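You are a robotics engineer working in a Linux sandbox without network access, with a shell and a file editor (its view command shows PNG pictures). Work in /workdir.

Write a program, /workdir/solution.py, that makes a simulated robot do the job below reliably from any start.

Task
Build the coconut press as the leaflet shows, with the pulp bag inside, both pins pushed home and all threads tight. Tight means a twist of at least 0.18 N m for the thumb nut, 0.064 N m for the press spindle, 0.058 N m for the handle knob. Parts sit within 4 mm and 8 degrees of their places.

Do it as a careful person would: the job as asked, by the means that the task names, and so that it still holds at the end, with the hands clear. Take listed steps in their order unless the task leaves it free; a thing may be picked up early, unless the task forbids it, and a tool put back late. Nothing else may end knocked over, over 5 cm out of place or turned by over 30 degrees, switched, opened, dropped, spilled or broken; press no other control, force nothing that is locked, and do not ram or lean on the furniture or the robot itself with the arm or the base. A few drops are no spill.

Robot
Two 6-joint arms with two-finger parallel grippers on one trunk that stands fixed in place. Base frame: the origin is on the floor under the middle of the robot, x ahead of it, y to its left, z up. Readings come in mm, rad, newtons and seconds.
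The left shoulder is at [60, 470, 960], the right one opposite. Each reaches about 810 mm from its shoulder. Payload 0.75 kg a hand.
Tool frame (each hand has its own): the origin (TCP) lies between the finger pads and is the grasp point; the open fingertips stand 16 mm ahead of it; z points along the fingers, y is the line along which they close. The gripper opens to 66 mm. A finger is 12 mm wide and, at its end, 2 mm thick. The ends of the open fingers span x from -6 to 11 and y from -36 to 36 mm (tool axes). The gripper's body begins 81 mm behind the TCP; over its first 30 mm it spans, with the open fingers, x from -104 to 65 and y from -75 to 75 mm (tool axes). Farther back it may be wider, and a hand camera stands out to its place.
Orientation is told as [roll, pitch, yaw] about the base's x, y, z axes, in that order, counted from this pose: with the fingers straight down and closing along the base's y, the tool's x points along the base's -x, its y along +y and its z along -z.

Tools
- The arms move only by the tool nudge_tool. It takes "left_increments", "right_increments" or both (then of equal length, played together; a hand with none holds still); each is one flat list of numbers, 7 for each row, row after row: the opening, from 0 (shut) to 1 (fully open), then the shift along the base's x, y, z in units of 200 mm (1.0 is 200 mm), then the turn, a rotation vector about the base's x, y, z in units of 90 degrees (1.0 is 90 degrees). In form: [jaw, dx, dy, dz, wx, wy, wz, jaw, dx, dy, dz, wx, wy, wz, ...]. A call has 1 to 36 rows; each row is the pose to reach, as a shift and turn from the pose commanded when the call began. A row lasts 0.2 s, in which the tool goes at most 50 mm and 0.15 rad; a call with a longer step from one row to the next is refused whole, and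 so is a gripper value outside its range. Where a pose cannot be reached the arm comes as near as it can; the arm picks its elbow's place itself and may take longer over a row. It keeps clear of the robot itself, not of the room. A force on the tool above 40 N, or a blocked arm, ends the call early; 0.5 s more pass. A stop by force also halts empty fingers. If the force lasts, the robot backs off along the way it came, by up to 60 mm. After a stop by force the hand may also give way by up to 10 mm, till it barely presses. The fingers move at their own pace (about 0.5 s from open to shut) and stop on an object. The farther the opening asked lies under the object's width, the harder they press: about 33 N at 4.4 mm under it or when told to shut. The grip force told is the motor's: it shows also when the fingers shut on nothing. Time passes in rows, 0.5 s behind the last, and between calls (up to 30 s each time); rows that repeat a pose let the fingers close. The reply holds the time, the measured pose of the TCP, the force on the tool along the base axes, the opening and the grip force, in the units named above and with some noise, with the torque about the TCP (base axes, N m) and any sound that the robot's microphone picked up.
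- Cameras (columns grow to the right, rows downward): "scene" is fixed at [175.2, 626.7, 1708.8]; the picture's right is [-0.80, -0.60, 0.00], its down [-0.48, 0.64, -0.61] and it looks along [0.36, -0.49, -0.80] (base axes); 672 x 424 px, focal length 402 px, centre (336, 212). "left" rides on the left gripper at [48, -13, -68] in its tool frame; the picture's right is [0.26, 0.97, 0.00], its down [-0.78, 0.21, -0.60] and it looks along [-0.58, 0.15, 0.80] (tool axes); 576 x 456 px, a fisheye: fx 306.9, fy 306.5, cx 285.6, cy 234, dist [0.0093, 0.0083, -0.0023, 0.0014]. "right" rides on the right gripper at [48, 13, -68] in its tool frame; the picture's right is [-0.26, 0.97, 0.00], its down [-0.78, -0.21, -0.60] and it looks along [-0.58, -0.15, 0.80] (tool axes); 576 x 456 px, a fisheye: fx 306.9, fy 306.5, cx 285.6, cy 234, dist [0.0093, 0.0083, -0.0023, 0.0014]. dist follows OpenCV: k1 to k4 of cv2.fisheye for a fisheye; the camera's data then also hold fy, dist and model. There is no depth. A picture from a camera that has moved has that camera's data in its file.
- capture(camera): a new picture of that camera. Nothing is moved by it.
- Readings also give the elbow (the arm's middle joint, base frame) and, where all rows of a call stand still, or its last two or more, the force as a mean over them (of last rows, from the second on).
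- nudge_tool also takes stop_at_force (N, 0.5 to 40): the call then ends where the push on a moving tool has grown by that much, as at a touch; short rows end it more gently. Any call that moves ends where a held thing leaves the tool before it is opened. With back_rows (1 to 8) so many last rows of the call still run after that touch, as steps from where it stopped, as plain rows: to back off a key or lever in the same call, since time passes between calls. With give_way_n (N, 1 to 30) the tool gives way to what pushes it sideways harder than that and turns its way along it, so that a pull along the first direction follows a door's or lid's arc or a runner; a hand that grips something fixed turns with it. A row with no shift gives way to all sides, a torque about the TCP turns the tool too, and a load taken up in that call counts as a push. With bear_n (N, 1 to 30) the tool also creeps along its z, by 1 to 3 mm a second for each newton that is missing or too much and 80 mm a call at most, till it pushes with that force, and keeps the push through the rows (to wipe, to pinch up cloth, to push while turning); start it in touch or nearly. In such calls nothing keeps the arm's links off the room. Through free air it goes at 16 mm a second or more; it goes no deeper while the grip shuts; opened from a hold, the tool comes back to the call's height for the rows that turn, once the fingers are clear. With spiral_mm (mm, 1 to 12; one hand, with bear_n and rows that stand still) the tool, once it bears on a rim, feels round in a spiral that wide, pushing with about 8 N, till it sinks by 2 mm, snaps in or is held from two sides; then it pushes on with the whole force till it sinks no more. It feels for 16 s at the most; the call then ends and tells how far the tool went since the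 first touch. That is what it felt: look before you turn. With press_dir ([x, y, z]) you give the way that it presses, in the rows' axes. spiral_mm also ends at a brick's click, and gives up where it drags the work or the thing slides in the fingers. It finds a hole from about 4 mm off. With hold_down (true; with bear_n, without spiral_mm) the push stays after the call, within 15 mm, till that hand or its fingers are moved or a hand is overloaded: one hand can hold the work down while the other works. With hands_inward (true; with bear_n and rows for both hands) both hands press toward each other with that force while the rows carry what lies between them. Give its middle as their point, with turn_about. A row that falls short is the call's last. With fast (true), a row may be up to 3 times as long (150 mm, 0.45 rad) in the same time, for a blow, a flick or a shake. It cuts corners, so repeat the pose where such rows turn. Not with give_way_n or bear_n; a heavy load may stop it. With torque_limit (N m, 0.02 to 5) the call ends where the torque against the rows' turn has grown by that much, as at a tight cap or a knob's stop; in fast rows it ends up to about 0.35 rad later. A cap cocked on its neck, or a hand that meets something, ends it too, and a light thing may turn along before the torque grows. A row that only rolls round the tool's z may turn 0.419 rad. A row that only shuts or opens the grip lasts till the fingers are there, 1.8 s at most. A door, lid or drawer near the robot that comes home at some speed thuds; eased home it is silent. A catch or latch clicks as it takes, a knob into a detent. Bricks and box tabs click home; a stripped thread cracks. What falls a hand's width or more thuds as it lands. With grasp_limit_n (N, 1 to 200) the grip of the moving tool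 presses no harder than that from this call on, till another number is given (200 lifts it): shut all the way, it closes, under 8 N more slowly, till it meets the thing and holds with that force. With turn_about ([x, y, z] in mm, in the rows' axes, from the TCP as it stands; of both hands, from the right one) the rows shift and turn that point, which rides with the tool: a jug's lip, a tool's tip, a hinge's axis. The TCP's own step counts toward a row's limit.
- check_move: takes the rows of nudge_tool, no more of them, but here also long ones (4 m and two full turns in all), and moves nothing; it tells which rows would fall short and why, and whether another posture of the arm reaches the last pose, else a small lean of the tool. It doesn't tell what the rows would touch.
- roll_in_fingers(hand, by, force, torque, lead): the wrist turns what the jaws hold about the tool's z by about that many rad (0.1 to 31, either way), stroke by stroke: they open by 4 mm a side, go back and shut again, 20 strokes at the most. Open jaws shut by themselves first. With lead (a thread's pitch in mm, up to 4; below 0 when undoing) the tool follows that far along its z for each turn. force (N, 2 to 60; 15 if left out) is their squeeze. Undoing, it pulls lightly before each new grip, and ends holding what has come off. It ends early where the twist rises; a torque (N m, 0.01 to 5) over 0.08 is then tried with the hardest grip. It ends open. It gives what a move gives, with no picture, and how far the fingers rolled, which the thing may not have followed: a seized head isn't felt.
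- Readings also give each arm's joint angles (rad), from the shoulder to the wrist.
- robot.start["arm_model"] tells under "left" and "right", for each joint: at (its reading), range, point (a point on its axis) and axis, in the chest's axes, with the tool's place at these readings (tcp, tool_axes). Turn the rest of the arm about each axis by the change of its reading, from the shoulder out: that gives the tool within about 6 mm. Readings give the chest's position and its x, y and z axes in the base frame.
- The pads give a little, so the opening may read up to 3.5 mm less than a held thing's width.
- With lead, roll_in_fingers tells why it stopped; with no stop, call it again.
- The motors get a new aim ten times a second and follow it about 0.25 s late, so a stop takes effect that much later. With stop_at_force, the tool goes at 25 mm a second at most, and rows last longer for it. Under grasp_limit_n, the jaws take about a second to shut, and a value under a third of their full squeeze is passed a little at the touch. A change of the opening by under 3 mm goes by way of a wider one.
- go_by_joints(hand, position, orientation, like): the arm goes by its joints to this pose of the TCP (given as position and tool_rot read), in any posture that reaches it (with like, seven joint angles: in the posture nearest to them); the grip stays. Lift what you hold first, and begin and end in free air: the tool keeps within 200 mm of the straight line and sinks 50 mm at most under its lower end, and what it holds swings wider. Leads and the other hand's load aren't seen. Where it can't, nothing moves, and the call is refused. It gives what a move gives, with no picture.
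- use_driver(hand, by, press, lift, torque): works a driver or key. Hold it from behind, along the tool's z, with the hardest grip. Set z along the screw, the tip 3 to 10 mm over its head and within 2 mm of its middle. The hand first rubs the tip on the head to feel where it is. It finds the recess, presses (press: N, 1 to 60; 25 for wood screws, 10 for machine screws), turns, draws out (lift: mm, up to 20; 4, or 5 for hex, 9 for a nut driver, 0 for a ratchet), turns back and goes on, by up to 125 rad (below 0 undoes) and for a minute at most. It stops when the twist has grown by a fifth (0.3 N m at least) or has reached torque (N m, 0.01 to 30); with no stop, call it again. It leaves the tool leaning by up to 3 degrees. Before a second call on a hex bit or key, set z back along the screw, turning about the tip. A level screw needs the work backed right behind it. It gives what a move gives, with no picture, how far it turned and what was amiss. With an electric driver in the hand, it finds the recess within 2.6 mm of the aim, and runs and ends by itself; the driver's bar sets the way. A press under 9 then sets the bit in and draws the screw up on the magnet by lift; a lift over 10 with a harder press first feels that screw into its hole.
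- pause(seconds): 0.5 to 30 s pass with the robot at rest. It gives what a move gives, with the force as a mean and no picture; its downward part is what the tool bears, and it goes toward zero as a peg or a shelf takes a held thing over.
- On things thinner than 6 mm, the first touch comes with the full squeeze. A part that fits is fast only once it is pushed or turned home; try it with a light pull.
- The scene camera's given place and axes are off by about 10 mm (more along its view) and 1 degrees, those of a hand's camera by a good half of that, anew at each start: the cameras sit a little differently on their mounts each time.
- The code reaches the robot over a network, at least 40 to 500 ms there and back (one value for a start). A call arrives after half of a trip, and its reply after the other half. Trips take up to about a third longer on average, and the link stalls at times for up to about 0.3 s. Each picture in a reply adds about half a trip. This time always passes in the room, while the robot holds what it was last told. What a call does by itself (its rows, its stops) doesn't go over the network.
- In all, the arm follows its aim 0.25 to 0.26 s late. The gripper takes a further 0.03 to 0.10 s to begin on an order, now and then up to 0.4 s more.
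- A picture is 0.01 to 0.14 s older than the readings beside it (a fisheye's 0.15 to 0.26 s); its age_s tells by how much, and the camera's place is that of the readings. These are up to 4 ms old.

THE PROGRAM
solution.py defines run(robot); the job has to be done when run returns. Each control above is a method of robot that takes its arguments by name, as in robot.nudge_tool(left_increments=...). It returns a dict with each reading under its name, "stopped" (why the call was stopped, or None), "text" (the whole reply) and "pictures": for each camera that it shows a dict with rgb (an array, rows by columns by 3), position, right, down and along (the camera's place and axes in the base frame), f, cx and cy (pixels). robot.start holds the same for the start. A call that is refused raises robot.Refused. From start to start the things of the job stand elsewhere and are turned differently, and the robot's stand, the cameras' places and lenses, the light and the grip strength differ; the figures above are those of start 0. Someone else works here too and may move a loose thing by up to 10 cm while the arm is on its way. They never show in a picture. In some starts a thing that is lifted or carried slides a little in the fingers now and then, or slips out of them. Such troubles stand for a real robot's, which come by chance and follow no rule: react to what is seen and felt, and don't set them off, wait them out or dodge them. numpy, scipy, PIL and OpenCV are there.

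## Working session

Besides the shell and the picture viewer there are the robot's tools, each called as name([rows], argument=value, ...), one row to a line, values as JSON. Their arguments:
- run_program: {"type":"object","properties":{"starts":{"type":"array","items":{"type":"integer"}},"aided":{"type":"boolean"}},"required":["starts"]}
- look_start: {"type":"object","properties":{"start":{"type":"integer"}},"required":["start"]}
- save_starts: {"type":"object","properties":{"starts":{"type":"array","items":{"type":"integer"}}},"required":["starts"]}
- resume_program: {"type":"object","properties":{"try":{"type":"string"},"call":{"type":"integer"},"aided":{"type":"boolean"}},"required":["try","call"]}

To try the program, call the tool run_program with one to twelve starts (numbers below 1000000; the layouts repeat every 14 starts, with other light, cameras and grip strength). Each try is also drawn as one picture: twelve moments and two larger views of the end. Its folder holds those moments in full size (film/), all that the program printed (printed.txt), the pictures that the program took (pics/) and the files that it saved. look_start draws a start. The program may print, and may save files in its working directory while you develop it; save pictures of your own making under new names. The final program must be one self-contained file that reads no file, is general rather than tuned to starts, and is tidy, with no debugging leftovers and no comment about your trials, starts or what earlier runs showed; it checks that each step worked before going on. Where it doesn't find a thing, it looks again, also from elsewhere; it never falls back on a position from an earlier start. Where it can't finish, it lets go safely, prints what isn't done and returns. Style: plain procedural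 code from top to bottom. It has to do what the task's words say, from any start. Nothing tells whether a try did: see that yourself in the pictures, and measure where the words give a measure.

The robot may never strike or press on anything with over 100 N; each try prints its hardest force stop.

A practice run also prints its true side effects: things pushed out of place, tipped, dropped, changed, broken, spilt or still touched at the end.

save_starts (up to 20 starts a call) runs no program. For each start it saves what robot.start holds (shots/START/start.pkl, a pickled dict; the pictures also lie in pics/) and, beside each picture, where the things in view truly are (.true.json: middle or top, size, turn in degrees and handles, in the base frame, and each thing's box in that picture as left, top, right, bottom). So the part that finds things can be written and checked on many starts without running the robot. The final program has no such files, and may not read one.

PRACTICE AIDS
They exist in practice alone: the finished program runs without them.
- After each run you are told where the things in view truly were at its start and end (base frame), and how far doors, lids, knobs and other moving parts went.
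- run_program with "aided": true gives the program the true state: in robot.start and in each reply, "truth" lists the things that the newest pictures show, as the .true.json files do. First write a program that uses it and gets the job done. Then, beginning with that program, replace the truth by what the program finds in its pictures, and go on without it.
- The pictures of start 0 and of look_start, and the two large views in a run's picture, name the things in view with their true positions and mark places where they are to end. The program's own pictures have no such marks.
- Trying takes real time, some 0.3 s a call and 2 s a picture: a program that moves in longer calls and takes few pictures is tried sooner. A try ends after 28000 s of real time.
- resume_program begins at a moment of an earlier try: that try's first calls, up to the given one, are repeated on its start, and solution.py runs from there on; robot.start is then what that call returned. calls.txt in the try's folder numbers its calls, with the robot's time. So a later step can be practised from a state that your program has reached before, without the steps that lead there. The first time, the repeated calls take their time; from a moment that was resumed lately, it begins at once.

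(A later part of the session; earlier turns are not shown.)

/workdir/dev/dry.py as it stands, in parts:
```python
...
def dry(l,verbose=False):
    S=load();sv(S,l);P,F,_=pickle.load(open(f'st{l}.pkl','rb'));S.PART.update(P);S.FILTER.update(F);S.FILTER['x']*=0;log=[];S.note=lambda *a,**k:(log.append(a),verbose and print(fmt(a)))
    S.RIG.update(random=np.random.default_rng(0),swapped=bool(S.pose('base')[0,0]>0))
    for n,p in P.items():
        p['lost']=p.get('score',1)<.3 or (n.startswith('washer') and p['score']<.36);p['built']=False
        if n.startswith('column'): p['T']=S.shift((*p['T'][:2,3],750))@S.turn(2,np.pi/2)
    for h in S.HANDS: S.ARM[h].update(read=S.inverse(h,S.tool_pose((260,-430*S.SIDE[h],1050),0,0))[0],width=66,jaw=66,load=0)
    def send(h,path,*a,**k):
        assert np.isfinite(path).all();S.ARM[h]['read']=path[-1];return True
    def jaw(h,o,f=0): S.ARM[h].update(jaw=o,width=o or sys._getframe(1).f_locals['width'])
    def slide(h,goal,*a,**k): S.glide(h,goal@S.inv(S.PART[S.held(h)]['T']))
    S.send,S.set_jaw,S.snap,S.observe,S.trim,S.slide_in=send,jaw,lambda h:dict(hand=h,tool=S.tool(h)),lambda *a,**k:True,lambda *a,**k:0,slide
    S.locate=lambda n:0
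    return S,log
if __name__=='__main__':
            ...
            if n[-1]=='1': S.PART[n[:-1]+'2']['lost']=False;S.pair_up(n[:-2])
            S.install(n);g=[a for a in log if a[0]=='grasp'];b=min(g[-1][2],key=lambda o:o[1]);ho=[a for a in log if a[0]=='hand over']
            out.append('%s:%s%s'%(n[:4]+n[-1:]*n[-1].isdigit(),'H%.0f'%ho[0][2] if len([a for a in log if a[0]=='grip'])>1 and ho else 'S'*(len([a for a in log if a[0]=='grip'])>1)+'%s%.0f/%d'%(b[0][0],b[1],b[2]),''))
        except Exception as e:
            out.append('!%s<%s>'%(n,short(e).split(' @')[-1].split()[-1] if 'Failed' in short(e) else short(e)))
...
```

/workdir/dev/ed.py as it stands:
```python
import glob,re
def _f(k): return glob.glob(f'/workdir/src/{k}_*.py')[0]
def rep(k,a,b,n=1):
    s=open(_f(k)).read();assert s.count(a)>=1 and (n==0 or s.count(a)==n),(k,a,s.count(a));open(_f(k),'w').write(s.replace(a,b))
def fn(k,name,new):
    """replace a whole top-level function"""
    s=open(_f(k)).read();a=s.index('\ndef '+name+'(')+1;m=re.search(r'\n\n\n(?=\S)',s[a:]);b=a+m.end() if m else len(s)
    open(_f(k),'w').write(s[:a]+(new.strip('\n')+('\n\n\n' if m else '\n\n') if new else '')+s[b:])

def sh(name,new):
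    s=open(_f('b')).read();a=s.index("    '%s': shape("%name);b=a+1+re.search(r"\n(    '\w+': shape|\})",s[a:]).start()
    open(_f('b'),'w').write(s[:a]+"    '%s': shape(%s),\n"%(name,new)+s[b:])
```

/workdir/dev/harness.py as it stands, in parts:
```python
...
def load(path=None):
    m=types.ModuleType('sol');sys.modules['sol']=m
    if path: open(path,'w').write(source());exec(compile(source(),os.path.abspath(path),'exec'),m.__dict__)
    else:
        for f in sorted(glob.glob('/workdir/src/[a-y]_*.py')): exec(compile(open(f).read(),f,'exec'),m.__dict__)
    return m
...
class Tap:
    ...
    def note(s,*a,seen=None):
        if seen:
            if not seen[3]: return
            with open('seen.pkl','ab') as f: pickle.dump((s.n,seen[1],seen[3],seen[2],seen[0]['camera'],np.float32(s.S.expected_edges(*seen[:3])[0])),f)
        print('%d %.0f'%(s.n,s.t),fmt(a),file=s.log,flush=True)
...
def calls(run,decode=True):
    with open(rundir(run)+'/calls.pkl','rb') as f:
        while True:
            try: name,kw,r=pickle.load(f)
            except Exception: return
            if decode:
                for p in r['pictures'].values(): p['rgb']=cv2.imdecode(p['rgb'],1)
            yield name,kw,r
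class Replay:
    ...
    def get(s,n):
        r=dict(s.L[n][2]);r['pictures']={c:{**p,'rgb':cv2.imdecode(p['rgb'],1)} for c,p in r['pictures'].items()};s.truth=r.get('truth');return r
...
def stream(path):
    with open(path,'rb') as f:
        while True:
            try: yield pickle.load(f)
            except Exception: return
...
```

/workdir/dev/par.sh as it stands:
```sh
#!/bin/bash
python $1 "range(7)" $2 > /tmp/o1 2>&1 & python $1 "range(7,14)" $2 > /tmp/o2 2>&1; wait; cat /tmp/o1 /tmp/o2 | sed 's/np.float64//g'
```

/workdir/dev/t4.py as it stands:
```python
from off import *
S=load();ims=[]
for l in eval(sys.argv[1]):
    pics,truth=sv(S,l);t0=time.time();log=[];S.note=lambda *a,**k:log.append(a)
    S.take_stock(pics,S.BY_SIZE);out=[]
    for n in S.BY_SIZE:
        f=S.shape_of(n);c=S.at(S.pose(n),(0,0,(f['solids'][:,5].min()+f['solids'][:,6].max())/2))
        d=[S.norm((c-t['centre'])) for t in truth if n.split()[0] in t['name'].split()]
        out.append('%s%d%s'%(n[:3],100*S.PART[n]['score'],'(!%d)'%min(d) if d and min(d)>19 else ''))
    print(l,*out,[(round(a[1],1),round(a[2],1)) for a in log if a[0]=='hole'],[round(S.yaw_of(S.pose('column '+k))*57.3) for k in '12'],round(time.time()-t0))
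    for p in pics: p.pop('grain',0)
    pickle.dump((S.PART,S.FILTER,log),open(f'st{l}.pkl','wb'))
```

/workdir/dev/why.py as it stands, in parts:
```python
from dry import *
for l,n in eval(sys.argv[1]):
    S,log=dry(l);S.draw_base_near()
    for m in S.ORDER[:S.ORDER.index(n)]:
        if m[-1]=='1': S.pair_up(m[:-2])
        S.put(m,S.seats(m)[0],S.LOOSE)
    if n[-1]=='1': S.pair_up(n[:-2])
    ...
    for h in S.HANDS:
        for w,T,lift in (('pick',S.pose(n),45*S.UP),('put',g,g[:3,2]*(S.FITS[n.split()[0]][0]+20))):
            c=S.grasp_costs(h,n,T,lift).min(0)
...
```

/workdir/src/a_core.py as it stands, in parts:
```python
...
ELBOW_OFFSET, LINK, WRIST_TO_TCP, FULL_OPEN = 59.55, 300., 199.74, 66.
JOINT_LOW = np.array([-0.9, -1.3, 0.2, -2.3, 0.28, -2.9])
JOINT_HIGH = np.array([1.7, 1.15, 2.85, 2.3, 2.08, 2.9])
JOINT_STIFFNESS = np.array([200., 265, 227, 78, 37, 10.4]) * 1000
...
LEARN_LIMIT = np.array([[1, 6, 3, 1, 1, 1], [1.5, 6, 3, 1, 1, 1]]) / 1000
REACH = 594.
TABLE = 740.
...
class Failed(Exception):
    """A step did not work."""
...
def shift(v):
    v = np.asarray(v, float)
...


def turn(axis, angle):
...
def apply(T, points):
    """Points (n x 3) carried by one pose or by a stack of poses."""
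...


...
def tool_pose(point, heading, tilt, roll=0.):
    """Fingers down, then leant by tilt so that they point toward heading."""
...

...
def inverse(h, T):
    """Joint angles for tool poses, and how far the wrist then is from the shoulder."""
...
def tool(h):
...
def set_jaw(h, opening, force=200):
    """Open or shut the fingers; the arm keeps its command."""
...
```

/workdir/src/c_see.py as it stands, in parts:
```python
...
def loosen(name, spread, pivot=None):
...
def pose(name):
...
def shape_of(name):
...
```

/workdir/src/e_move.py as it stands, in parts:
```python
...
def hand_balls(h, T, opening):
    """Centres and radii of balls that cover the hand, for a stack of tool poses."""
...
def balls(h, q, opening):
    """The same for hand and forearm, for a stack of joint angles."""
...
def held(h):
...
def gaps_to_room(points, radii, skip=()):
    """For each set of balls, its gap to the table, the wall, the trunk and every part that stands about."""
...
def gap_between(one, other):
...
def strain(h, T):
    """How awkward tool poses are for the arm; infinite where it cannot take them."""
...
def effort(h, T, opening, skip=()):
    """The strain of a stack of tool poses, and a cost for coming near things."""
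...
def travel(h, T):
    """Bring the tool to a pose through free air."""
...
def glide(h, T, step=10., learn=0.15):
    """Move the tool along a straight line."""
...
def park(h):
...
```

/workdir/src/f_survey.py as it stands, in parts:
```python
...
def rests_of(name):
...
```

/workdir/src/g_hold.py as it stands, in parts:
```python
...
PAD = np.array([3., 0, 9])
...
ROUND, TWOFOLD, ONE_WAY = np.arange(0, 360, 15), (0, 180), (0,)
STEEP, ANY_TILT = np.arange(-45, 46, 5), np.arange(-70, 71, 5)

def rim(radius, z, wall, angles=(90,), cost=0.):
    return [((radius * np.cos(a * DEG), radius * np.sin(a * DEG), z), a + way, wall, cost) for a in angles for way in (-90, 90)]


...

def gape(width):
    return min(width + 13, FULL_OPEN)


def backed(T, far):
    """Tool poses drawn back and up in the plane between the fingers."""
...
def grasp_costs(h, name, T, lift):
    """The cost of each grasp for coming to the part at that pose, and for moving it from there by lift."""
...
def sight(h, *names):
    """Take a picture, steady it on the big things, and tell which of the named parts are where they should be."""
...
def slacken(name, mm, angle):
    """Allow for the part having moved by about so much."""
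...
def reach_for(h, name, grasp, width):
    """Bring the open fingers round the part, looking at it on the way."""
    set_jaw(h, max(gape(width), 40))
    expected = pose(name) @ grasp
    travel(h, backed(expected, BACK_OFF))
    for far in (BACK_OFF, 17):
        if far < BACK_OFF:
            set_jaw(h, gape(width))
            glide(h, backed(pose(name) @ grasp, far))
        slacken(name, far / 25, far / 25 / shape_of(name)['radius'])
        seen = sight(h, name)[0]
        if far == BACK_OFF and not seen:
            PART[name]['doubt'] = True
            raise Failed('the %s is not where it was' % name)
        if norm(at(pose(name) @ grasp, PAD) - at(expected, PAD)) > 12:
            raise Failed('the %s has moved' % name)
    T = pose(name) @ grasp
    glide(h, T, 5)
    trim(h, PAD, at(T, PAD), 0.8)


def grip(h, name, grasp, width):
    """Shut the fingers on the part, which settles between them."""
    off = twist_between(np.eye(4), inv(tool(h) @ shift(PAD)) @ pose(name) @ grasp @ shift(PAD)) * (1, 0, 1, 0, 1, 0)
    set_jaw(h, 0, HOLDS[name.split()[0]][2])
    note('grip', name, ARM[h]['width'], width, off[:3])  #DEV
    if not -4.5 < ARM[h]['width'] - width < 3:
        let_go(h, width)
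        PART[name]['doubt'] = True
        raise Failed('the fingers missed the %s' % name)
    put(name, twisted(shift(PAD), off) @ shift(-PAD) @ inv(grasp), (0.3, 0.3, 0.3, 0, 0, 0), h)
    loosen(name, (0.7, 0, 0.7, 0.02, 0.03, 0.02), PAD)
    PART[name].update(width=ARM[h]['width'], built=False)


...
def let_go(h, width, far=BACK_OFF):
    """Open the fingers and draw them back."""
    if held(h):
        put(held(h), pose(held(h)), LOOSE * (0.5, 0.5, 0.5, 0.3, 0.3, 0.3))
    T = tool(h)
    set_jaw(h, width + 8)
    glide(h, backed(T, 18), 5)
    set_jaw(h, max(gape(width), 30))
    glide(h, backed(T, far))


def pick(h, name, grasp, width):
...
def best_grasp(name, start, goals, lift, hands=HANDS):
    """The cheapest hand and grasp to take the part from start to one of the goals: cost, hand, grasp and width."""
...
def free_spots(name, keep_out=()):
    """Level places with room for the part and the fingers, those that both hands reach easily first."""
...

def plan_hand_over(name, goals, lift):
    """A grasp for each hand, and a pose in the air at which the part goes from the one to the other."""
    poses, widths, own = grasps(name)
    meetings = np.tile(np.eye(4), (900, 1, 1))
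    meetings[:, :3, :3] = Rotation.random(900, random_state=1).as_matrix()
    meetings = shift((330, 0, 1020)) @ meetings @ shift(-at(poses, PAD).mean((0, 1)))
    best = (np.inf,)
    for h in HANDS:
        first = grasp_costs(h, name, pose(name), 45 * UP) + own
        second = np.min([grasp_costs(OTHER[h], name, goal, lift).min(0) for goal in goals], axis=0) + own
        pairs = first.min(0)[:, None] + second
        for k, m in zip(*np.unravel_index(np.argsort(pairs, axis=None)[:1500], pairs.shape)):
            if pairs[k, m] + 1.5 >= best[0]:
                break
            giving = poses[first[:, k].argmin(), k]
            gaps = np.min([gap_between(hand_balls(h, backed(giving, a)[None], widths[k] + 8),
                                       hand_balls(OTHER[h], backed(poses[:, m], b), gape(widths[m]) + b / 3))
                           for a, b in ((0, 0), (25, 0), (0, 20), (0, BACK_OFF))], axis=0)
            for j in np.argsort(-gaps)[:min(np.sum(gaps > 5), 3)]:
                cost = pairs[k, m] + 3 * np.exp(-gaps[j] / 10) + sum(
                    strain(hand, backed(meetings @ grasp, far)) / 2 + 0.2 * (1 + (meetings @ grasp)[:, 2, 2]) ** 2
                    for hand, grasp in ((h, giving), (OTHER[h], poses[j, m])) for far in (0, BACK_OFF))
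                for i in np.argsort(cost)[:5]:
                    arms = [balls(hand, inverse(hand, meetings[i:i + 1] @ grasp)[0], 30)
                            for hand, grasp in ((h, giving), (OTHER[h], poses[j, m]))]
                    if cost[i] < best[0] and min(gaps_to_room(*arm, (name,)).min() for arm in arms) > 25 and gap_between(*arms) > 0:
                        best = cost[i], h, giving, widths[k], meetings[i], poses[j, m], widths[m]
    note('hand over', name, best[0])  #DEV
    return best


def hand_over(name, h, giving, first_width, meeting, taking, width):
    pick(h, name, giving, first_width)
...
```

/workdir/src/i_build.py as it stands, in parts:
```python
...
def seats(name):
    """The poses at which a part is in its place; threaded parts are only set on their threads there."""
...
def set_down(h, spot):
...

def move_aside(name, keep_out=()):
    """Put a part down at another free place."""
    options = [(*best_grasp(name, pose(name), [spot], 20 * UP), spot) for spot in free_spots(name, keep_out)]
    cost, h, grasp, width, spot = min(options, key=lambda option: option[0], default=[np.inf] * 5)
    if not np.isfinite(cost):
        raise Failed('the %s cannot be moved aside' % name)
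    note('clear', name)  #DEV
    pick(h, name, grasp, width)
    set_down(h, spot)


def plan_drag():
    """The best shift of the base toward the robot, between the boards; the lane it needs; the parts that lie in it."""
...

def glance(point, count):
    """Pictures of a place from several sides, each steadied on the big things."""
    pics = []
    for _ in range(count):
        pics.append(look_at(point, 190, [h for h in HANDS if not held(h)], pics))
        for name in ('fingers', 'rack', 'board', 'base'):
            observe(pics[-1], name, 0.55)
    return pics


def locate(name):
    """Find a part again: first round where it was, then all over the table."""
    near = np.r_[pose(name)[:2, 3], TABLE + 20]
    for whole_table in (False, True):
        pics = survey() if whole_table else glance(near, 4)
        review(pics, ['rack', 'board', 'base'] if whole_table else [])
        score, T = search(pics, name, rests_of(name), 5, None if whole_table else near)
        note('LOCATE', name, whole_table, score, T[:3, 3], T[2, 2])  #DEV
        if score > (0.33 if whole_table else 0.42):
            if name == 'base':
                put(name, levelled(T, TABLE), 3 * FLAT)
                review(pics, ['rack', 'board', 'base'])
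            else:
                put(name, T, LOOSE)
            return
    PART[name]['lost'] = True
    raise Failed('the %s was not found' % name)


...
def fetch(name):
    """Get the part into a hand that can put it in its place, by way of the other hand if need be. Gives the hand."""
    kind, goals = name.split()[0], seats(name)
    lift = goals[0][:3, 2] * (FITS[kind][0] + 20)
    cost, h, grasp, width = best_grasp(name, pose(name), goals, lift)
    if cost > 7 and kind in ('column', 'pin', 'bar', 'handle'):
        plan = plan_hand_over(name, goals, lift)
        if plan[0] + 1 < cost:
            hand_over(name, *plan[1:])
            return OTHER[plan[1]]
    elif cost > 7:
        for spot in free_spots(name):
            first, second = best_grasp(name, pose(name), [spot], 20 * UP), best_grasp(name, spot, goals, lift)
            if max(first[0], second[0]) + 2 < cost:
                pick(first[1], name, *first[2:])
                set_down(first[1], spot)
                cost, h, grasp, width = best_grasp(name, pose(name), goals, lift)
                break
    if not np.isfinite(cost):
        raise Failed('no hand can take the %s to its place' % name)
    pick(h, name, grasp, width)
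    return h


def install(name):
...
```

View /workdir/pics/a.png

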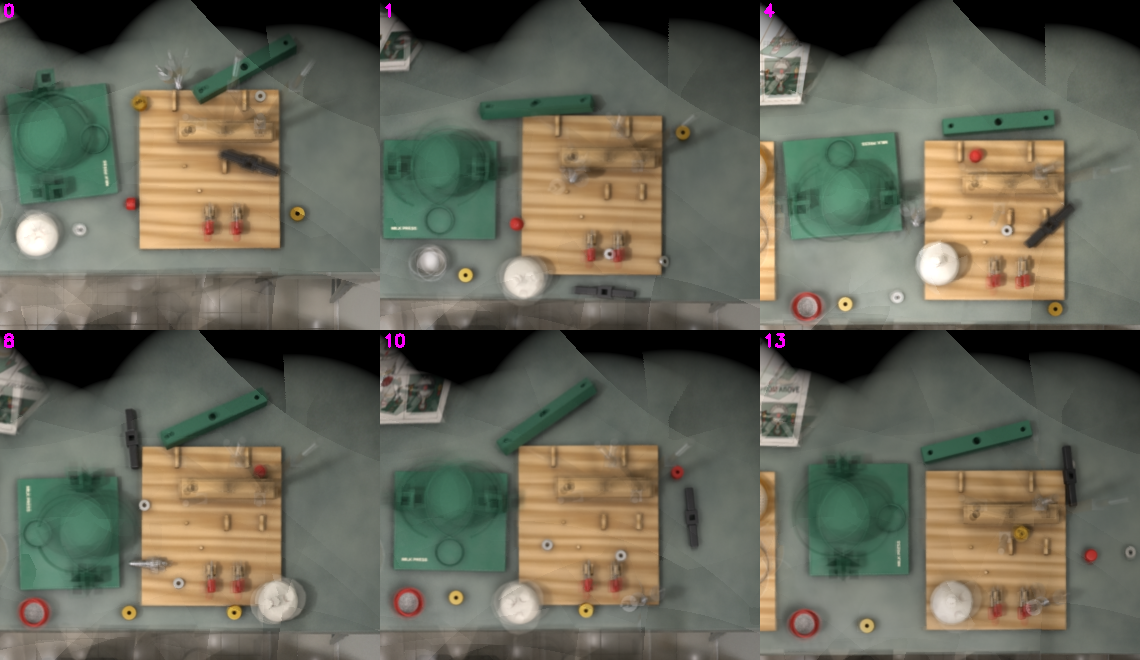

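```bash
cd /workdir/dev; cat > e.py <<'E'
from ed import *
s=open('/workdir/src/g_hold.py').read()
a=s.index('def rim(');b=s.index('def gape(')
s=s[:a]+'''def hold(point, heading, width, cost=0., lean=0):
    """point: where the fingertips' lowest corner goes. lean: how far the fingers close off level. In degrees."""
    return shift(point) @ turn(2, heading * DEG) @ turn(0, lean * DEG), width, cost


def rim(radius, z, wall, angles=(90,), cost=0.):
    return [hold((radius * np.cos(a * DEG), radius * np.sin(a * DEG), z), a + way, wall, cost)
            for a in angles for way in (-90, 90)]


# For each kind: the turns that leave it alike, the tilts of the tool, the squeeze in N, and the holds.
HOLDS = {
    'base': (ONE_WAY, STEEP, 200, [hold((*c, 32), a, 30) for c in SOCKETS for a in (0, 90, 180, 270)]),
    'column': (TWOFOLD, np.arange(-100, 101, 10), 200,
               [hold((0, 0, z), a, 14, abs(z - 70) / 60) for z in (52, 70, 90, 110, 122) for a in (0, 90)]),
    'pin': (ROUND, np.r_[-140:-19:5, 20:141:5], 200, [hold((0, 0, z), 0, 16, abs(z - 44) / 15) for z in (35, 44, 49)]),
    'cup': (ROUND, ANY_TILT, 15, [hold((0, 0, 16), 0, 53)] + rim(26, 16, 1.5, cost=1.5)),
    'sieve': (ROUND, ANY_TILT, 15, [hold((0, 0, 11), 0, 56.2)] + rim(26.5, 12, 3.2, cost=1)),
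    'pan': (ONE_WAY, STEEP, 200, rim(57.4, 6, 1.8, range(-60, 241, 15))),
    'dish': (ROUND, STEEP, 200, rim(51.75, 15, 1.5)),
    'barrel': (ROUND, STEEP, 200, rim(46.45, 52, 1.7)),
    'bag': (ROUND, ANY_TILT, 200, [hold((0, 0, 42), 0, 16)]),
    'disc': (ROUND, ANY_TILT, 200, [hold((0, 0, 22), 0, 32)]),
    'bar': (TWOFOLD, ANY_TILT, 200, [hold((x, 0, 2.5 + 0.3 * abs(lean)), 0, 30, (x / 25) ** 2 + abs(lean) / 4, lean)
                                     for x in range(-45, 46, 15) for lean in (-15, -8, 0, 8, 15)]),
    'washer': (ROUND, ANY_TILT, 20, [hold((0, 0, 0.7), 0, 21.6)]),
    'nut': (ROUND, ANY_TILT, 200, [hold((0, 0, 2), 0, 27.4)]),
    'spindle': (ROUND, np.arange(-130, 131, 5), 200, [hold((0, 0, 47), 0, 26.2), hold((0, 0, 22), 0, 13.8, 1.5)]),
    'handle': (TWOFOLD, ANY_TILT, 200, [hold((0, 0, 1.5), 0, 23.4)] + [
        hold((x, 0, 1.5 + 0.2 * abs(lean)), 0, 14, abs(x) / 50 + abs(lean) / 4, lean)
        for x in (-45, -25, 25, 45) for lean in (-15, 0, 15)]),
    'knob': (ROUND, ANY_TILT, 200, [hold((0, 0, 4), 0, 24)]),
}


def grasps(name):
    """Tool poses in the part's frame, by like turn and by grasp, with each grasp's width and cost."""
    kind = name.split()[0]
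    turns, tilts, _, holds = HOLDS[kind]
    places, widths, costs = zip(*holds)
    tilts = tilts * DEG
    rise = np.outer((16 - PAD[2]) * np.abs(np.cos(tilts)) + 5 * np.abs(np.sin(tilts)), UP)
    poses = np.vstack([place @ tool_pose(rise, 0, tilts) @ shift(-PAD) for place in places])
    slant = {'pin': 0.2 * (tilts > 0), 'column': 1.5 * np.cos(tilts - 0.1) ** 4}.get(kind, np.minimum(2.5 * tilts ** 2, 4))
    return turn(2, np.multiply(turns, DEG))[:, None] @ poses, np.repeat(widths, len(tilts)), np.add.outer(costs, slant).ravel()


'''+s[b:]
open('/workdir/src/g_hold.py','w').write(s)
rep('g',"loosen(name, (0.7, 0, 0.7, 0.02, 0.03, 0.02), PAD)","loosen(name, np.array([0.7, 0, 0.7, 0.02, 0.03, 0.02]) + abs(grasp[2, 1]) * np.array([6, 6, 6, 0.6, 0, 0.5]), PAD)")
rep('i',"('column', 'pin', 'bar', 'handle')","('column', 'pin', 'bar', 'spindle', 'handle')")
rep('i','''def glance(''','''def draw_by_end(name, end):
    """Pull one end of a long part that lies too far for a grasp toward the robot, with the shut fingertips on it."""
    local = ((95, 0, 18) if name == 'bar' else (50, 0, 12)) * np.array([end, 1, 1])
    h = min(HANDS, key=lambda h: norm(at(pose(name), local) - SHOULDER[h]))
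    way = (SHOULDER[h] - at(pose(name), local)) * (1, 1, 0)
    way *= 55 / norm(way)
    heading, tilt = np.array(np.meshgrid(ROUND, ANY_TILT)).reshape(2, -1) * DEG
    poses = tool_pose((0, 0, 0), heading, tilt) @ shift(-np.c_[3 - 4 * np.sign(-tilt), 0 * tilt, 16 + 0 * tilt])
    cost = sum(effort(h, shift(at(pose(name), local) + step) @ poses, 0, (name,)) for step in (-5 * UP, 25 * UP)) + tilt ** 2
    cost += strain(h, shift(at(pose(name), local) + way) @ poses)
    if not np.isfinite(cost.min()):
        return
    park(OTHER[h])
    set_jaw(h, 40)
    travel(h, shift(at(pose(name), local) + 25 * UP) @ poses[cost.argmin()])
    slacken(name, 3, 0.03)
    if sight(h, name)[0]:
        T = shift(at(pose(name), local)) @ poses[cost.argmin()]
        set_jaw(h, 0)
        glide(h, shift(2 * UP) @ T, 5)
        steps = [share * way - 11 * UP for share in np.linspace(0, 1, 12)] + [way, way + 15 * UP, way + 40 * UP]
        send(h, inverse(h, shift(steps[:1] + steps) @ T)[0])
    locate(name)


def glance(''')
rep('i','''    cost, h, grasp, width = best_grasp(name, pose(name), goals, lift)
    if cost > 7 and kind''','''    for end in np.sign(-pose(name)[0, 0]) * np.array([1, -1, 1, -1]):
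        if kind in ('bar', 'handle') and best_grasp(name, pose(name), [pose(name)], UP)[0] > 7:
            note('draw', name, end)  #DEV
            draw_by_end(name, end)
    cost, h, grasp, width = best_grasp(name, pose(name), goals, lift)
    if cost > 7 and kind''')
fn('f','rests_of','''def rests_of(name, fallen=False):
    """The ways in which a part may rest on a level place."""
    rests = {'leaflet': [turn(1, 30 * DEG)],
             'pin': [shift((50, 0, 15)) @ turn(1, -90 * DEG), shift((50, 0, 2)) @ turn(1, -81 * DEG)][:1 + fallen],
             'column': [np.eye(4), shift((90, 0, 7)) @ turn(1, -90 * DEG)][:1 + fallen],
             'spindle': [np.eye(4), shift((45, 0, 8)) @ turn(1, -84 * DEG)]}
    return rests.get(name.split()[0], [np.eye(4)])''')
rep('i',"rests_of(name), 5,","rests_of(name, True), 5,")
E
python e.py; python - <<'E'
from harness import *
S=load()
for t in (.7,-.7): print(S.apply(S.tool_pose((0,0,0),0,t),np.array([(-1,0,16),(7,0,16.)]))[:,2], 3-4*np.sign(-t))
E
python t4.py "[8,5]"; time bash par.sh dry.py 2>&1 | cut -c1-400 | sed -E 's/ [a-z ]+[12]?:[lr][0-5]\/[0-9]+//g'
```

```text
[-11.6 -16.7] 7.0
[-12.9  -7.7] -1.0
8 lea91 pan59 dis55 bar58 bar95 dis75 bag70 sie86 cup55 han67 col70 col70 pin76 pin72 nut85 nut83(!211) kno75 spi46 was87 was85 [(np.float64(0.6), np.float64(-0.3)), (np.float64(2.7), np.float64(0.1))] [90, 90] 32
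5 lea52 pan65(!19) dis55 bar50 bar64 dis85 bag61 sie74 cup45 han48 col58 col58 pin65 pin61 nut63 nut59 kno63 spi38 was71 was51 [(np.float64(0.4), np.float64(-0.6)), (np.float64(-0.3), np.float64(1.2))] [87, 87] 32
0 [511   9]['bag', 'washer 2', 'knob'] colu1:H6 pin 1:r12/50 !cup<fetch:183> !bar<KeyError: "local variable ''width'' is not defined" @ install:191 fetch:167 draw_by_end:117 jaw:12> !nut 1<fetch:183> spin:r6/50 9
1 [427   3]['cup', 'bag', 'nut 1', 'knob'] colu1:H4 !bar<KeyError: "local variable ''width'' is not defined" @ install:191 fetch:167 draw_by_end:117 jaw:12> 12
2 [419   7]['bag'] wash2:Sr5/45 nut 2:r6/40 9
3 [425  11]['nut 2'] pin 2:r7/55 !bar<KeyError: "local variable ''width'' is not defined" @ install:191 fetch:167 draw_by_end:117 jaw:12> 9
4 [433 -18][] !pin 1<fetch:183> !pin 2<fetch:183> !bar<KeyError: "local variable ''width'' is not defined" @ install:191 fetch:167 draw_by_end:117 jaw:12> 8
5 [360   1]['cup', 'nut 1'] !handle<KeyError: "local variable ''width'' is not defined" @ install:191 fetch:167 draw_by_end:117 jaw:12> 12
6 [384 -40]['washer 1', 'spindle'] 11
7 [418   1]['sieve'] colu1:H4 !bar<KeyError: "local variable ''width'' is not defined" @ install:191 fetch:167 draw_by_end:117 jaw:12> !washer 1<fetch:183> 10
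8 [433 -11]['sieve', 'nut 1'] !pin 1<fetch:183> !bar<KeyError: "local variable ''width'' is not defined" @ install:191 fetch:167 draw_by_end:117 jaw:12> spin:r6/90 !handle<KeyError: "local variable ''width'' is not defined" @ install:191 fetch
9 [437   3]['nut 1', 'knob'] !bar<KeyError: "local variable ''width'' is not defined" @ install:191 fetch:167 draw_by_end:117 jaw:12> 8
10 [421  11]['sieve', 'bag', 'nut 1'] colu1:H4 !bar<KeyError: "local variable ''width'' is not defined" @ install:191 fetch:167 draw_by_end:117 jaw:12> 11
11 [514  14][] colu1:H5 cup:l6/35 pan:linf/45 dish:l6/30 !bar<KeyError: "local variable ''width'' is not defined" @ install:191 fetch:167 draw_by_end:117 jaw:12> wash1:r7/55 nut 1:r6/55 7
12 [366 -36]['disc'] !spindle<fetch:183> 10
13 [447 -59][] cup:Sr3/30 !bar<KeyError: "local variable ''width'' is not defined" @ install:191 fetch:167 draw_by_end:117 jaw:12> wash1:r6/35 8
real	1m11.471s
user	2m14.153s
sys	0m0.493s
```

```bash
cd /workdir/dev; python - <<'E'
from ed import *
s=open('dry.py').read()
s=s.replace("sys._getframe(1).f_locals['width']","sys._getframe(1).f_locals.get('width',0)")
s=s.replace("    S.locate=lambda n:0\n",'''    def locate(n):
        f=sys._getframe(1).f_locals
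        if 'local' in f:
            T=S.pose(n);a=S.at(T,f['local'])+.8*f['way'];b=S.at(T,f['local']*(-.55,0,1));d=(a-b)*f['end']
            S.PART[n]['T']=S.shift(a)@S.turn(2,np.arctan2(d[1],d[0]))@S.shift(-f['local']);log.append(('drawn',))
    S.locate=locate
''').replace("out.append('%s:%s%s'%(","out.append('D'*log.count(('drawn',))+'%s:%s%s'%(")
open('dry.py','w').write(s)
rep('a','REACH = 594.','REACH = 597.');rep('a','0.28, -2.9','0.22, -2.9')
rep('i',"UP)[0] > 7:","UP)[0] > 12:")
s=open('why.py').read()
s+='''            else:
                ps,ws,own=S.grasps(n);U=(T@ps).reshape(-1,4,4);st=S.strain(h,U)+S.strain(h,S.backed(U,45))+S.strain(h,S.shift(lift)@U);ok=np.isfinite(st)
                if ok.any():
                    old=S.PART[n];S.PART[n]=dict(old,T=T);G=S.gaps_to_room(*S.balls(h,S.inverse(h,U[ok])[0],ws[0]+7));S.PART[n]=old;k=G.min(0).argmax()
                    print('  ',h,w,'blocked',ok.sum(),(['table','wall','trunk']+[m for m in S.PART if not S.PART[m]['lost']])[G[:,k].argmin()],G[:,k].min().round(1))
'''
open('why.py','w').write(s)
E
bash par.sh dry.py 2>&1 | cut -c1-400 | sed -E 's/ [a-z ]+[12]?:[lr][0-5]\/[0-9]+//g'; python why.py "[(0,'cup'),(0,'nut 1'),(4,'pin 1'),(7,'washer 1'),(12,'spindle'),(11,'pan'),(5,'handle')]"
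```

```text
0 [511   9]['bag', 'washer 2', 'knob'] colu1:H5 pin 1:r12/50 !cup<fetch:183> DDbar:r7/40 nut 1:Sl3/40 10
1 [427   3]['cup', 'bag', 'nut 1', 'knob'] colu1:H4 DDbar:r9/25 13
2 [419   7]['bag'] wash2:r7/40 nut 2:r6/40 9
3 [425  11]['nut 2'] pin 2:r6/55 bar:r6/45 8
4 [433 -18][] !pin 1<fetch:183> !pin 2<fetch:183> 9
5 [360   1]['cup', 'nut 1'] hand:r6/25 13
6 [384 -40]['washer 1', 'spindle'] 11
7 [418   1]['sieve'] colu1:H4 bar:r6/45 12
8 [433 -11]['sieve', 'nut 1'] !pin 1<fetch:183> DDDbar:r6/26 spin:r6/90 !handle<fetch:183> 10
9 [437   3]['nut 1', 'knob'] bar:r9/50 9
10 [421  11]['sieve', 'bag', 'nut 1'] colu1:H4 DDbar:r10/42 13
11 [514  14][] colu1:H5 cup:l6/35 pan:linf/45 Dbar:H12 wash1:r7/55 8
12 [366 -36]['disc'] !spindle<fetch:183> 11
13 [447 -59][] cup:Sr3/30 bar:r9/16 9
0 cup [386.2 418.1 747.6] 0 -> [518.7 -53.5 750. ] 7 near [('board', 0)]
   left pick 59 [(0, -30, 0), (0, -25, 0), (0, -35, 0), (0, -20, 0), (0, -40, 0)]
   left put blocked 155 base -5.7
   right put 48 [(0, 30, 0), (0, 25, 0), (0, 35, 0), (0, -30, 1), (0, -25, 1)]
0 nut 1 [ 691.3 -120.5  749.5] 0 -> [601.4  53.3 937.3] 0 near []
   left put 15 [(0, 45, 0), (0, 50, 0), (0, -50, 0), (0, 55, 0), (0, -55, 0)]
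   right pick 2 [(0, 45, 4), (0, 50, 5)]
   right put 6 [(0, -65, 1), (0, 65, 1), (0, 70, 1), (0, -70, 1), (0, 60, 1)]
4 pin 1 [ 384.7 -365.9  768.2] 1 -> [ 386.7 -117.4  785.8] 95 near [('rack', 0)]
   left put blocked 33 base -18.5
   right pick 99 [(2, -110, 0), (2, -105, 0), (1, -110, 0), (1, -105, 0), (2, -115, 0)]
   right put blocked 504 column 1 -3.5
7 washer 1 [655.4  75.1 739.9] 0 -> [452.   96.1 917.3] 0 near []
   left pick 1 [(0, 55, 5)]
   left put 29 [(0, 30, 1), (0, -30, 1), (0, 25, 1), (0, 35, 1), (0, -35, 1)]
   right put 15 [(0, 45, 1), (0, 50, 1), (0, -50, 1), (0, 55, 1), (0, -55, 1)]
12 spindle [682.1 -32.9 741.5] 31 -> [399.  -36.9 915.3] 0 near []
   left put 71 [(0, 35, 0), (0, 30, 0), (0, 40, 0), (0, -40, 0), (0, 45, 0)]
   right put 85 [(0, 25, 0), (0, 20, 0), (0, 30, 0), (0, 35, 0), (0, -30, 0)]
11 pan [676.2 475.4 747.4] -75 -> [522.1  46.6 803. ] -13 near [('board', 0)]
   left pick 220 [(39, -25, 0), (39, -30, 0), (38, 30, 0), (38, 25, 0), (39, -20, 0)]
   left put 101 [(18, 25, 1), (20, 25, 1), (20, 20, 1), (20, 30, 1), (16, 30, 1)]
   right put 53 [(1, 40, 1), (0, -40, 1), (34, 45, 1), (1, 45, 1), (35, -40, 1)]
5 handle [ 674.3 -285.3  742.6] 129 -> [394.    0.9 976.8] 0 near []
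   left put 242 [(11, -30, 0), (11, -35, 0), (2, 35, 0), (2, 30, 0), (2, 40, 0)]
   right pick 92 [(3, 10, 1), (3, 15, 1), (3, 5, 1), (10, -10, 1), (10, -5, 1)]
   right put 240 [(11, -35, 0), (2, 35, 0), (11, -30, 0), (2, 30, 0), (2, 40, 0)]
```

```bash
cd /workdir/dev; cat > e.py <<'E'
from ed import *
rep('a','[1.7, 1.15, 2.85','[1.7, 1.21, 2.85')
rep('g',"[hold((0, 0, 47), 0, 26.2), hold((0, 0, 22), 0, 13.8, 1.5)]),","\n                [hold((0, 0, 47), 0, 26.2), hold((0, 0, 52), 0, 26.2, 0.5), hold((0, 0, 22), 0, 13.8, 1.5)]),")
rep('g',"200, \n","200,\n")
fn('i','fetch','''def plan_fetch(name):
    """The cheapest way to get the part into a hand that can put it in its place: cost, function and arguments."""
    kind, goals = name.split()[0], seats(name)
    lift = goals[0][:3, 2] * (FITS[kind][0] + 20)
    cost, h, grasp, width = best_grasp(name, pose(name), goals, lift)
    plans = [(cost, pick, (h, name, grasp, width))]
    if cost > 7 and kind not in ('bag', 'washer', 'nut', 'knob'):
        cost, *plan = plan_hand_over(name, goals, lift)
        plans.append((cost + 1, hand_over, (name, *plan)))
    if cost > 7 and kind not in ('column', 'pin', 'spindle'):
        for spot in free_spots(name):
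            first, second = best_grasp(name, pose(name), [spot], 20 * UP), best_grasp(name, spot, goals, lift)
            plans.append((max(first[0], second[0]) + 2 + 0.1 * second[0], carry, (name, *first[1:], spot)))
    return min(plans, key=lambda plan: plan[0])


def clear_the_way(name):
    """Move aside the loose part that keeps the hands most from this one, or from its place."""
    places = [pose(name), seats(name)[0]]
    loose = [other for other in ORDER if other != name and not PART[other]['built'] and not PART[other]['lost']]
    loose = sorted(loose, key=lambda other: min(norm((pose(other) - T)[:2, 3]) for T in places) - 2 * shape_of(other)['radius'])[:4]
    for other in loose:
        PART[other]['lost'] = True
        cost = plan_fetch(name)[0]
        if cost < 12:
            break
    for each in loose:
        PART[each]['lost'] = False
    if loose and cost < 12:
        move_aside(other, [('unknown', shift((*T[:2, 3], TABLE))) for T in places + [pose(other)]])


def fetch(name):
    """Get the part into a hand that can put it in its place."""
    for end in np.copysign((1, -1, 1, -1), -pose(name)[0, 0] * np.array([1, -1, 1, -1])):
        if name in ('bar', 'handle') and best_grasp(name, pose(name), [pose(name)], UP)[0] > 12:
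            draw_by_end(name, end)
    for _ in range(3):
        cost, action, arguments = plan_fetch(name)
        if cost > 15:
            clear_the_way(name)
            cost, action, arguments = plan_fetch(name)
        note('PLAN', name, cost, action.__name__)  #DEV
        if np.isfinite(cost):
            action(*arguments)
        if PART[name]['holder']:
            return PART[name]['holder']
    raise Failed('no hand can take the %s to its place' % name)''')
rep('i','np.copysign((1, -1, 1, -1), -pose(name)[0, 0] * np.array([1, -1, 1, -1]))','np.copysign(1, -pose(name)[0, 0]) * np.array([1, -1, 1, -1])')
rep('i','''def move_aside(''','''def carry(name, h, grasp, width, spot):
    pick(h, name, grasp, width)
    set_down(h, spot)


def move_aside(''')
rep('i','''    cost, h, grasp, width, spot = min(options, key=lambda option: option[0], default=[np.inf] * 5)''','''    cost, *plan = min(options, key=lambda option: option[0], default=[np.inf])''')
rep('i','''    pick(h, name, grasp, width)
    set_down(h, spot)


def plan_drag''','''    carry(name, *plan)


def plan_drag''')
s=open('dry.py').read()
a=s.index("S.install(n);");b=s.index("        except Exception")
s=s[:a]+"""S.install(n);out.append('D'*log.count(('drawn',))+''.join('(%s)'%a[1] for a in log if a[0]=='clear')+n[:4].strip()+n[-1:]*n[-1].isdigit()+':'+''.join('%s%.0f'%(a[3][0],a[2]) for a in log if a[0]=='PLAN'))
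"""+s[b:]
open('dry.py','w').write(s)
open('D','w').write("bash par.sh dry.py 2>&1 | cut -c1-400 | sed -E 's/ [a-z]+[12]?:p[0-5]\\b//g'\n")
E
python e.py; bash D; python why.py "[(8,'handle'),(8,'pin 1'),(4,'pin 2')]"
```

```text
0 [511   9]['bag', 'washer 2', 'knob'] colu1:h6 pin1:p6 cup:h7 DDbar:p7 nut1:c9p6 12
1 [427   3]['cup', 'bag', 'nut 1', 'knob'] colu1:h5 DDDDbar:p12 17
2 [419   7]['bag'] wash2:p7 10
3 [425  11]['nut 2'] pin2:p6 10
4 [433 -18][] (spindle)pin1:p2 !pin 2<fetch:211> 43
5 [360   1]['cup', 'nut 1'] nut2:p10 15
6 [384 -40]['washer 1', 'spindle'] 15
7 [418   1]['sieve'] colu1:h5 wash1:p6 11
8 [433 -11]['sieve', 'nut 1'] !pin 1<fetch:211> Dbar:p9 spin:p6 hand:p7 57
9 [437   3]['nut 1', 'knob'] bar:p8 12
10 [421  11]['sieve', 'bag', 'nut 1'] colu1:h5 DDbar:p9 17
11 [514  14][] colu1:h6 cup:p6 pan:p7 Dbar:h11 wash1:p6 11
12 [366 -36]['disc'] spin:p9 13
13 [447 -59][] cup:c5p3 bar:p8 18
8 handle [ 684.5 -103.3  740.7] 6 -> [433.9 -44.1 976.8] 0 near []
   left put 106 [(12, -35, 0), (11, -55, 0), (1, 35, 0), (11, -60, 0), (2, 60, 0)]
   right pick 12 [(5, 45, 4), (6, 35, 4), (5, 50, 6), (6, 40, 6), (2, 40, 6)]
   right put 256 [(2, 30, 0), (11, -25, 0), (11, -30, 0), (2, 25, 0), (2, 35, 0)]
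8 pin 1 [ 433.4 -264.4  766.3] 0 -> [529.4 -63.9 785.8] -179 near [('rack', -2)]
   left put 27 [(2, -40, 1), (2, -35, 1), (2, -45, 1), (2, -50, 1), (1, -40, 1)]
   right pick 118 [(2, -95, 0), (1, -95, 0), (2, -100, 0), (1, -100, 0), (2, -90, 0)]
   right put blocked 132 base -7.8
4 pin 2 [ 384.4 -309.5  768.1] 180 -> [370.5  71.9 785.8] 95 near [('rack', 0)]
   left put 3 [(2, -70, 2), (1, -70, 3), (0, -65, 8)]
   right pick 99 [(2, -105, 0), (2, -110, 0), (1, -105, 0), (1, -110, 0), (2, -100, 0)]
   right put blocked 142 base -7.0
```

```bash
cd /workdir/dev; cat > e.py <<'E'
from ed import *
fn('g','backed','''def backed(T, far, upward=True):
    """Tool poses drawn back, and up in the plane between the fingers."""
    way = upward * (UP - T[..., :3, 1] * T[..., 2:3, 1]) - T[..., :3, 2]
    return shift(far * way / (norm(way, axis=-1, keepdims=True) + 1e-9)) @ T''')
rep('g','''    expected = pose(name) @ grasp
    travel(h, backed(expected, BACK_OFF))''','''    expected, upward = pose(name) @ grasp, not held(OTHER[h])
    travel(h, backed(expected, BACK_OFF, upward))''')
rep('g','glide(h, backed(pose(name) @ grasp, far))','glide(h, backed(pose(name) @ grasp, far, upward))')
rep('g','''    T = tool(h)
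    set_jaw(h, width + 8)
    glide(h, backed(T, 18), 5)
    set_jaw(h, max(gape(width), 30))
    glide(h, backed(T, far))''','''    T, upward = tool(h), not held(OTHER[h])
    set_jaw(h, width + 8)
    glide(h, backed(T, 18, upward), 5)
    set_jaw(h, max(gape(width), 30))
    glide(h, backed(T, far, upward))''')
fn('g','plan_hand_over','''def plan_hand_over(name, goals, lift):
    """A grasp for each hand, and a pose in the air at which the part goes from the one to the other."""
    poses, widths, own = grasps(name)
    meetings = np.tile(np.eye(4), (900, 1, 1))
    meetings[:, :3, :3] = Rotation.random(900, random_state=1).as_matrix()
    meetings = shift((330, 0, 1020)) @ meetings @ shift(-at(poses, PAD).mean((0, 1)))
    behind = np.hstack([at(poses[0], (3, 0, z)) for z in (9, -20)])
    behind[:, [0, 3]] *= len(poses) < 3
    crowding = 4 * np.exp(-norm(behind[:, None] - behind, axis=-1) / 30)
    best = (np.inf,)
    for h in HANDS:
        first = grasp_costs(h, name, pose(name), 45 * UP) + own
        second = np.min([grasp_costs(OTHER[h], name, goal, lift).min(0) for goal in goals], axis=0) + own
        pairs = first.min(0)[:, None] + second
        for k, m in zip(*np.unravel_index(np.argsort(pairs + crowding, axis=None)[:500], pairs.shape)):
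            if pairs[k, m] + 1.5 >= best[0]:
                continue
            giving = poses[first[:, k].argmin(), k]
            gaps = np.min([gap_between(hand_balls(h, backed(giving, a, False)[None], widths[k] + 8),
                                       hand_balls(OTHER[h], backed(poses[:, m], b, False), gape(widths[m]) + b / 3))
                           for a, b in ((0, 0), (25, 0), (0, 20), (0, BACK_OFF))], axis=0)
            for j in np.argsort(-gaps)[:min(np.sum(gaps > 3), 3)]:
                both = (h, giving), (OTHER[h], poses[j, m])
                cost = pairs[k, m] + 4 * np.exp(-gaps[j] / 7) + sum(
                    strain(hand, backed(meetings @ grasp, far, False)) / 2 + 0.2 * (1 + (meetings @ grasp)[:, 2, 2]) ** 2
                    for hand, grasp in both for far in (0, BACK_OFF))
                for i in np.argsort(cost)[:5]:
                    arms = [balls(hand, inverse(hand, meetings[i:i + 1] @ grasp)[0], 30) for hand, grasp in both]
                    if cost[i] < best[0] and min(gaps_to_room(*arm, (name,)).min() for arm in arms) > 25 and gap_between(*arms) > -3:
                        best = cost[i], h, giving, widths[k], meetings[i], poses[j, m], widths[m]
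                        note('  meet', cost[i], gaps[j], at(giving, PAD), giving[:3, 2], at(poses[j, m], PAD), poses[j, m][:3, 2])  #DEV
    return best''')
E
python e.py; python dry.py "[4,8]" v | grep -E "PLAN pin|meet|^[48] |grasp pin" | cut -c1-200 | tail -22
```

```text
grasp pin 1 [('left', inf, 140), ('right', inf, 140)]
grasp pin 1 [('left', inf, 140), ('right', 2.0, 80)]
grasp pin 1 [('left', inf, 140), ('right', 2.0, 80)]
PLAN pin 1 2.03 pick
grasp pin 2 [('left', inf, 140), ('right', inf, 140)]
  meet 5.69 7.94 [ 0.   0.  43.1] [-0.8  0.   0.6] [ 0.   0.  56.1] [-0.2  0.9 -0.3]
  meet 5.68 7.94 [ 0.   0.  43.1] [-0.8  0.   0.6] [ 0.   0.  56.1] [-0.2 -0.9 -0.3]
PLAN pin 2 6.68 hand_over
4 [433 -18][] colu1:p2 colu2:p2 (spindle)pin1:p2 pin2:h7 cup:p4 siev:p3 pan:p2 dish:p5 barr:p1 bag:p1 disc:p1 bar:p5 wash1:p3 wash2:p3 nut1:p2 nut2:p2 spin:p2 hand:p2 knob:p2 13
grasp pin 1 [('left', inf, 140), ('right', inf, 140)]
  meet 4.42 4.85 [ 0.   0.  52.1] [-0.8  0.   0.6] [ 0.   0.  52.6] [-0.  -0.6 -0.8]
  meet 3.85 7.61 [ 0.   0.  51.8] [-0.9  0.   0.5] [ 0.   0.  57.6] [-0.  -0.6 -0.8]
  meet 3.84 8.16 [ 0.   0.  52.1] [-0.8  0.   0.6] [ 0.   0.  57.6] [-0.  -0.6 -0.8]
PLAN pin 1 4.84 hand_over
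grasp pin 2 [('left', inf, 140), ('right', 2.4, 80)]
PLAN pin 2 2.36 pick
  meet 11.73 8.98 [15.   2.2 15.3] [-0.5 -0.2 -0.8] [-15.    0.   11.1] [ 0.6 -0.  -0.8]
8 [433 -11]['sieve', 'nut 1'] colu1:p3 colu2:p2 pin1:h5 pin2:p2 cup:p1 siev:p3 pan:p3 dish:p5 barr:p2 bag:p1 disc:p2 Dbar:p9 wash1:p3 wash2:p3 nut1:p3 nut2:p2 spin:p6 hand:p7 knob:p2 12
```

```bash
cd /workdir/dev; cat > c.py <<'E'
from harness import *
import re,collections
c=collections.Counter();keys=set()
for run in sorted(glob.glob('/workdir/runs/0*')):
    if not os.path.exists(run+'/calls.pkl') or '009' in run or '017' in run: continue
    for name,kw,r in stream(run+'/calls.pkl'):
        keys|=set(r)
        for l in r.get('text','').split('\n'):
            if not re.match(r'(t:|left_|right_|chest|(left|right) joints allow|$)',l): c[re.sub(r'[-\d.]+','#',l)[:130]]+=1
print(keys)
for k,v in c.most_common(14): print(v,k)
E
python c.py
```

```text
{'taken', 'chest axes', 'text', 'stopped', 'left_gripper_force', 'right_elbow', 'pictures', 'right hand out of reach, approached as far as the arm can', 'truth', 'right_gripper_force', 'left_moment', 'left_width', 'right_contact_force', 'right_joint angles', 'the right wrist leant on something, up to 20 N', 'left_mean force', 'left_joint angles', 'right_width', 'left_position', 't', 'right_position', "left joints allow a turn about the tool's z of", 'arm_model', 'right_mean force', 'left_tool_rot', "right joints allow a turn about the tool's z of", 'right_moment', 'left_elbow', 'left_contact_force', 'right_tool_rot', 'chest position'}
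365 taken
12 right hand out of reach, approached as far as the arm can: row # (row #: the arm would meet the robot's body; short by # mm and # 
4 right hand out of reach, approached as far as the arm can: row # (row #: joint # at its end (# is at the shoulder); short by # mm 
1 the right wrist leant on something, up to # N
```

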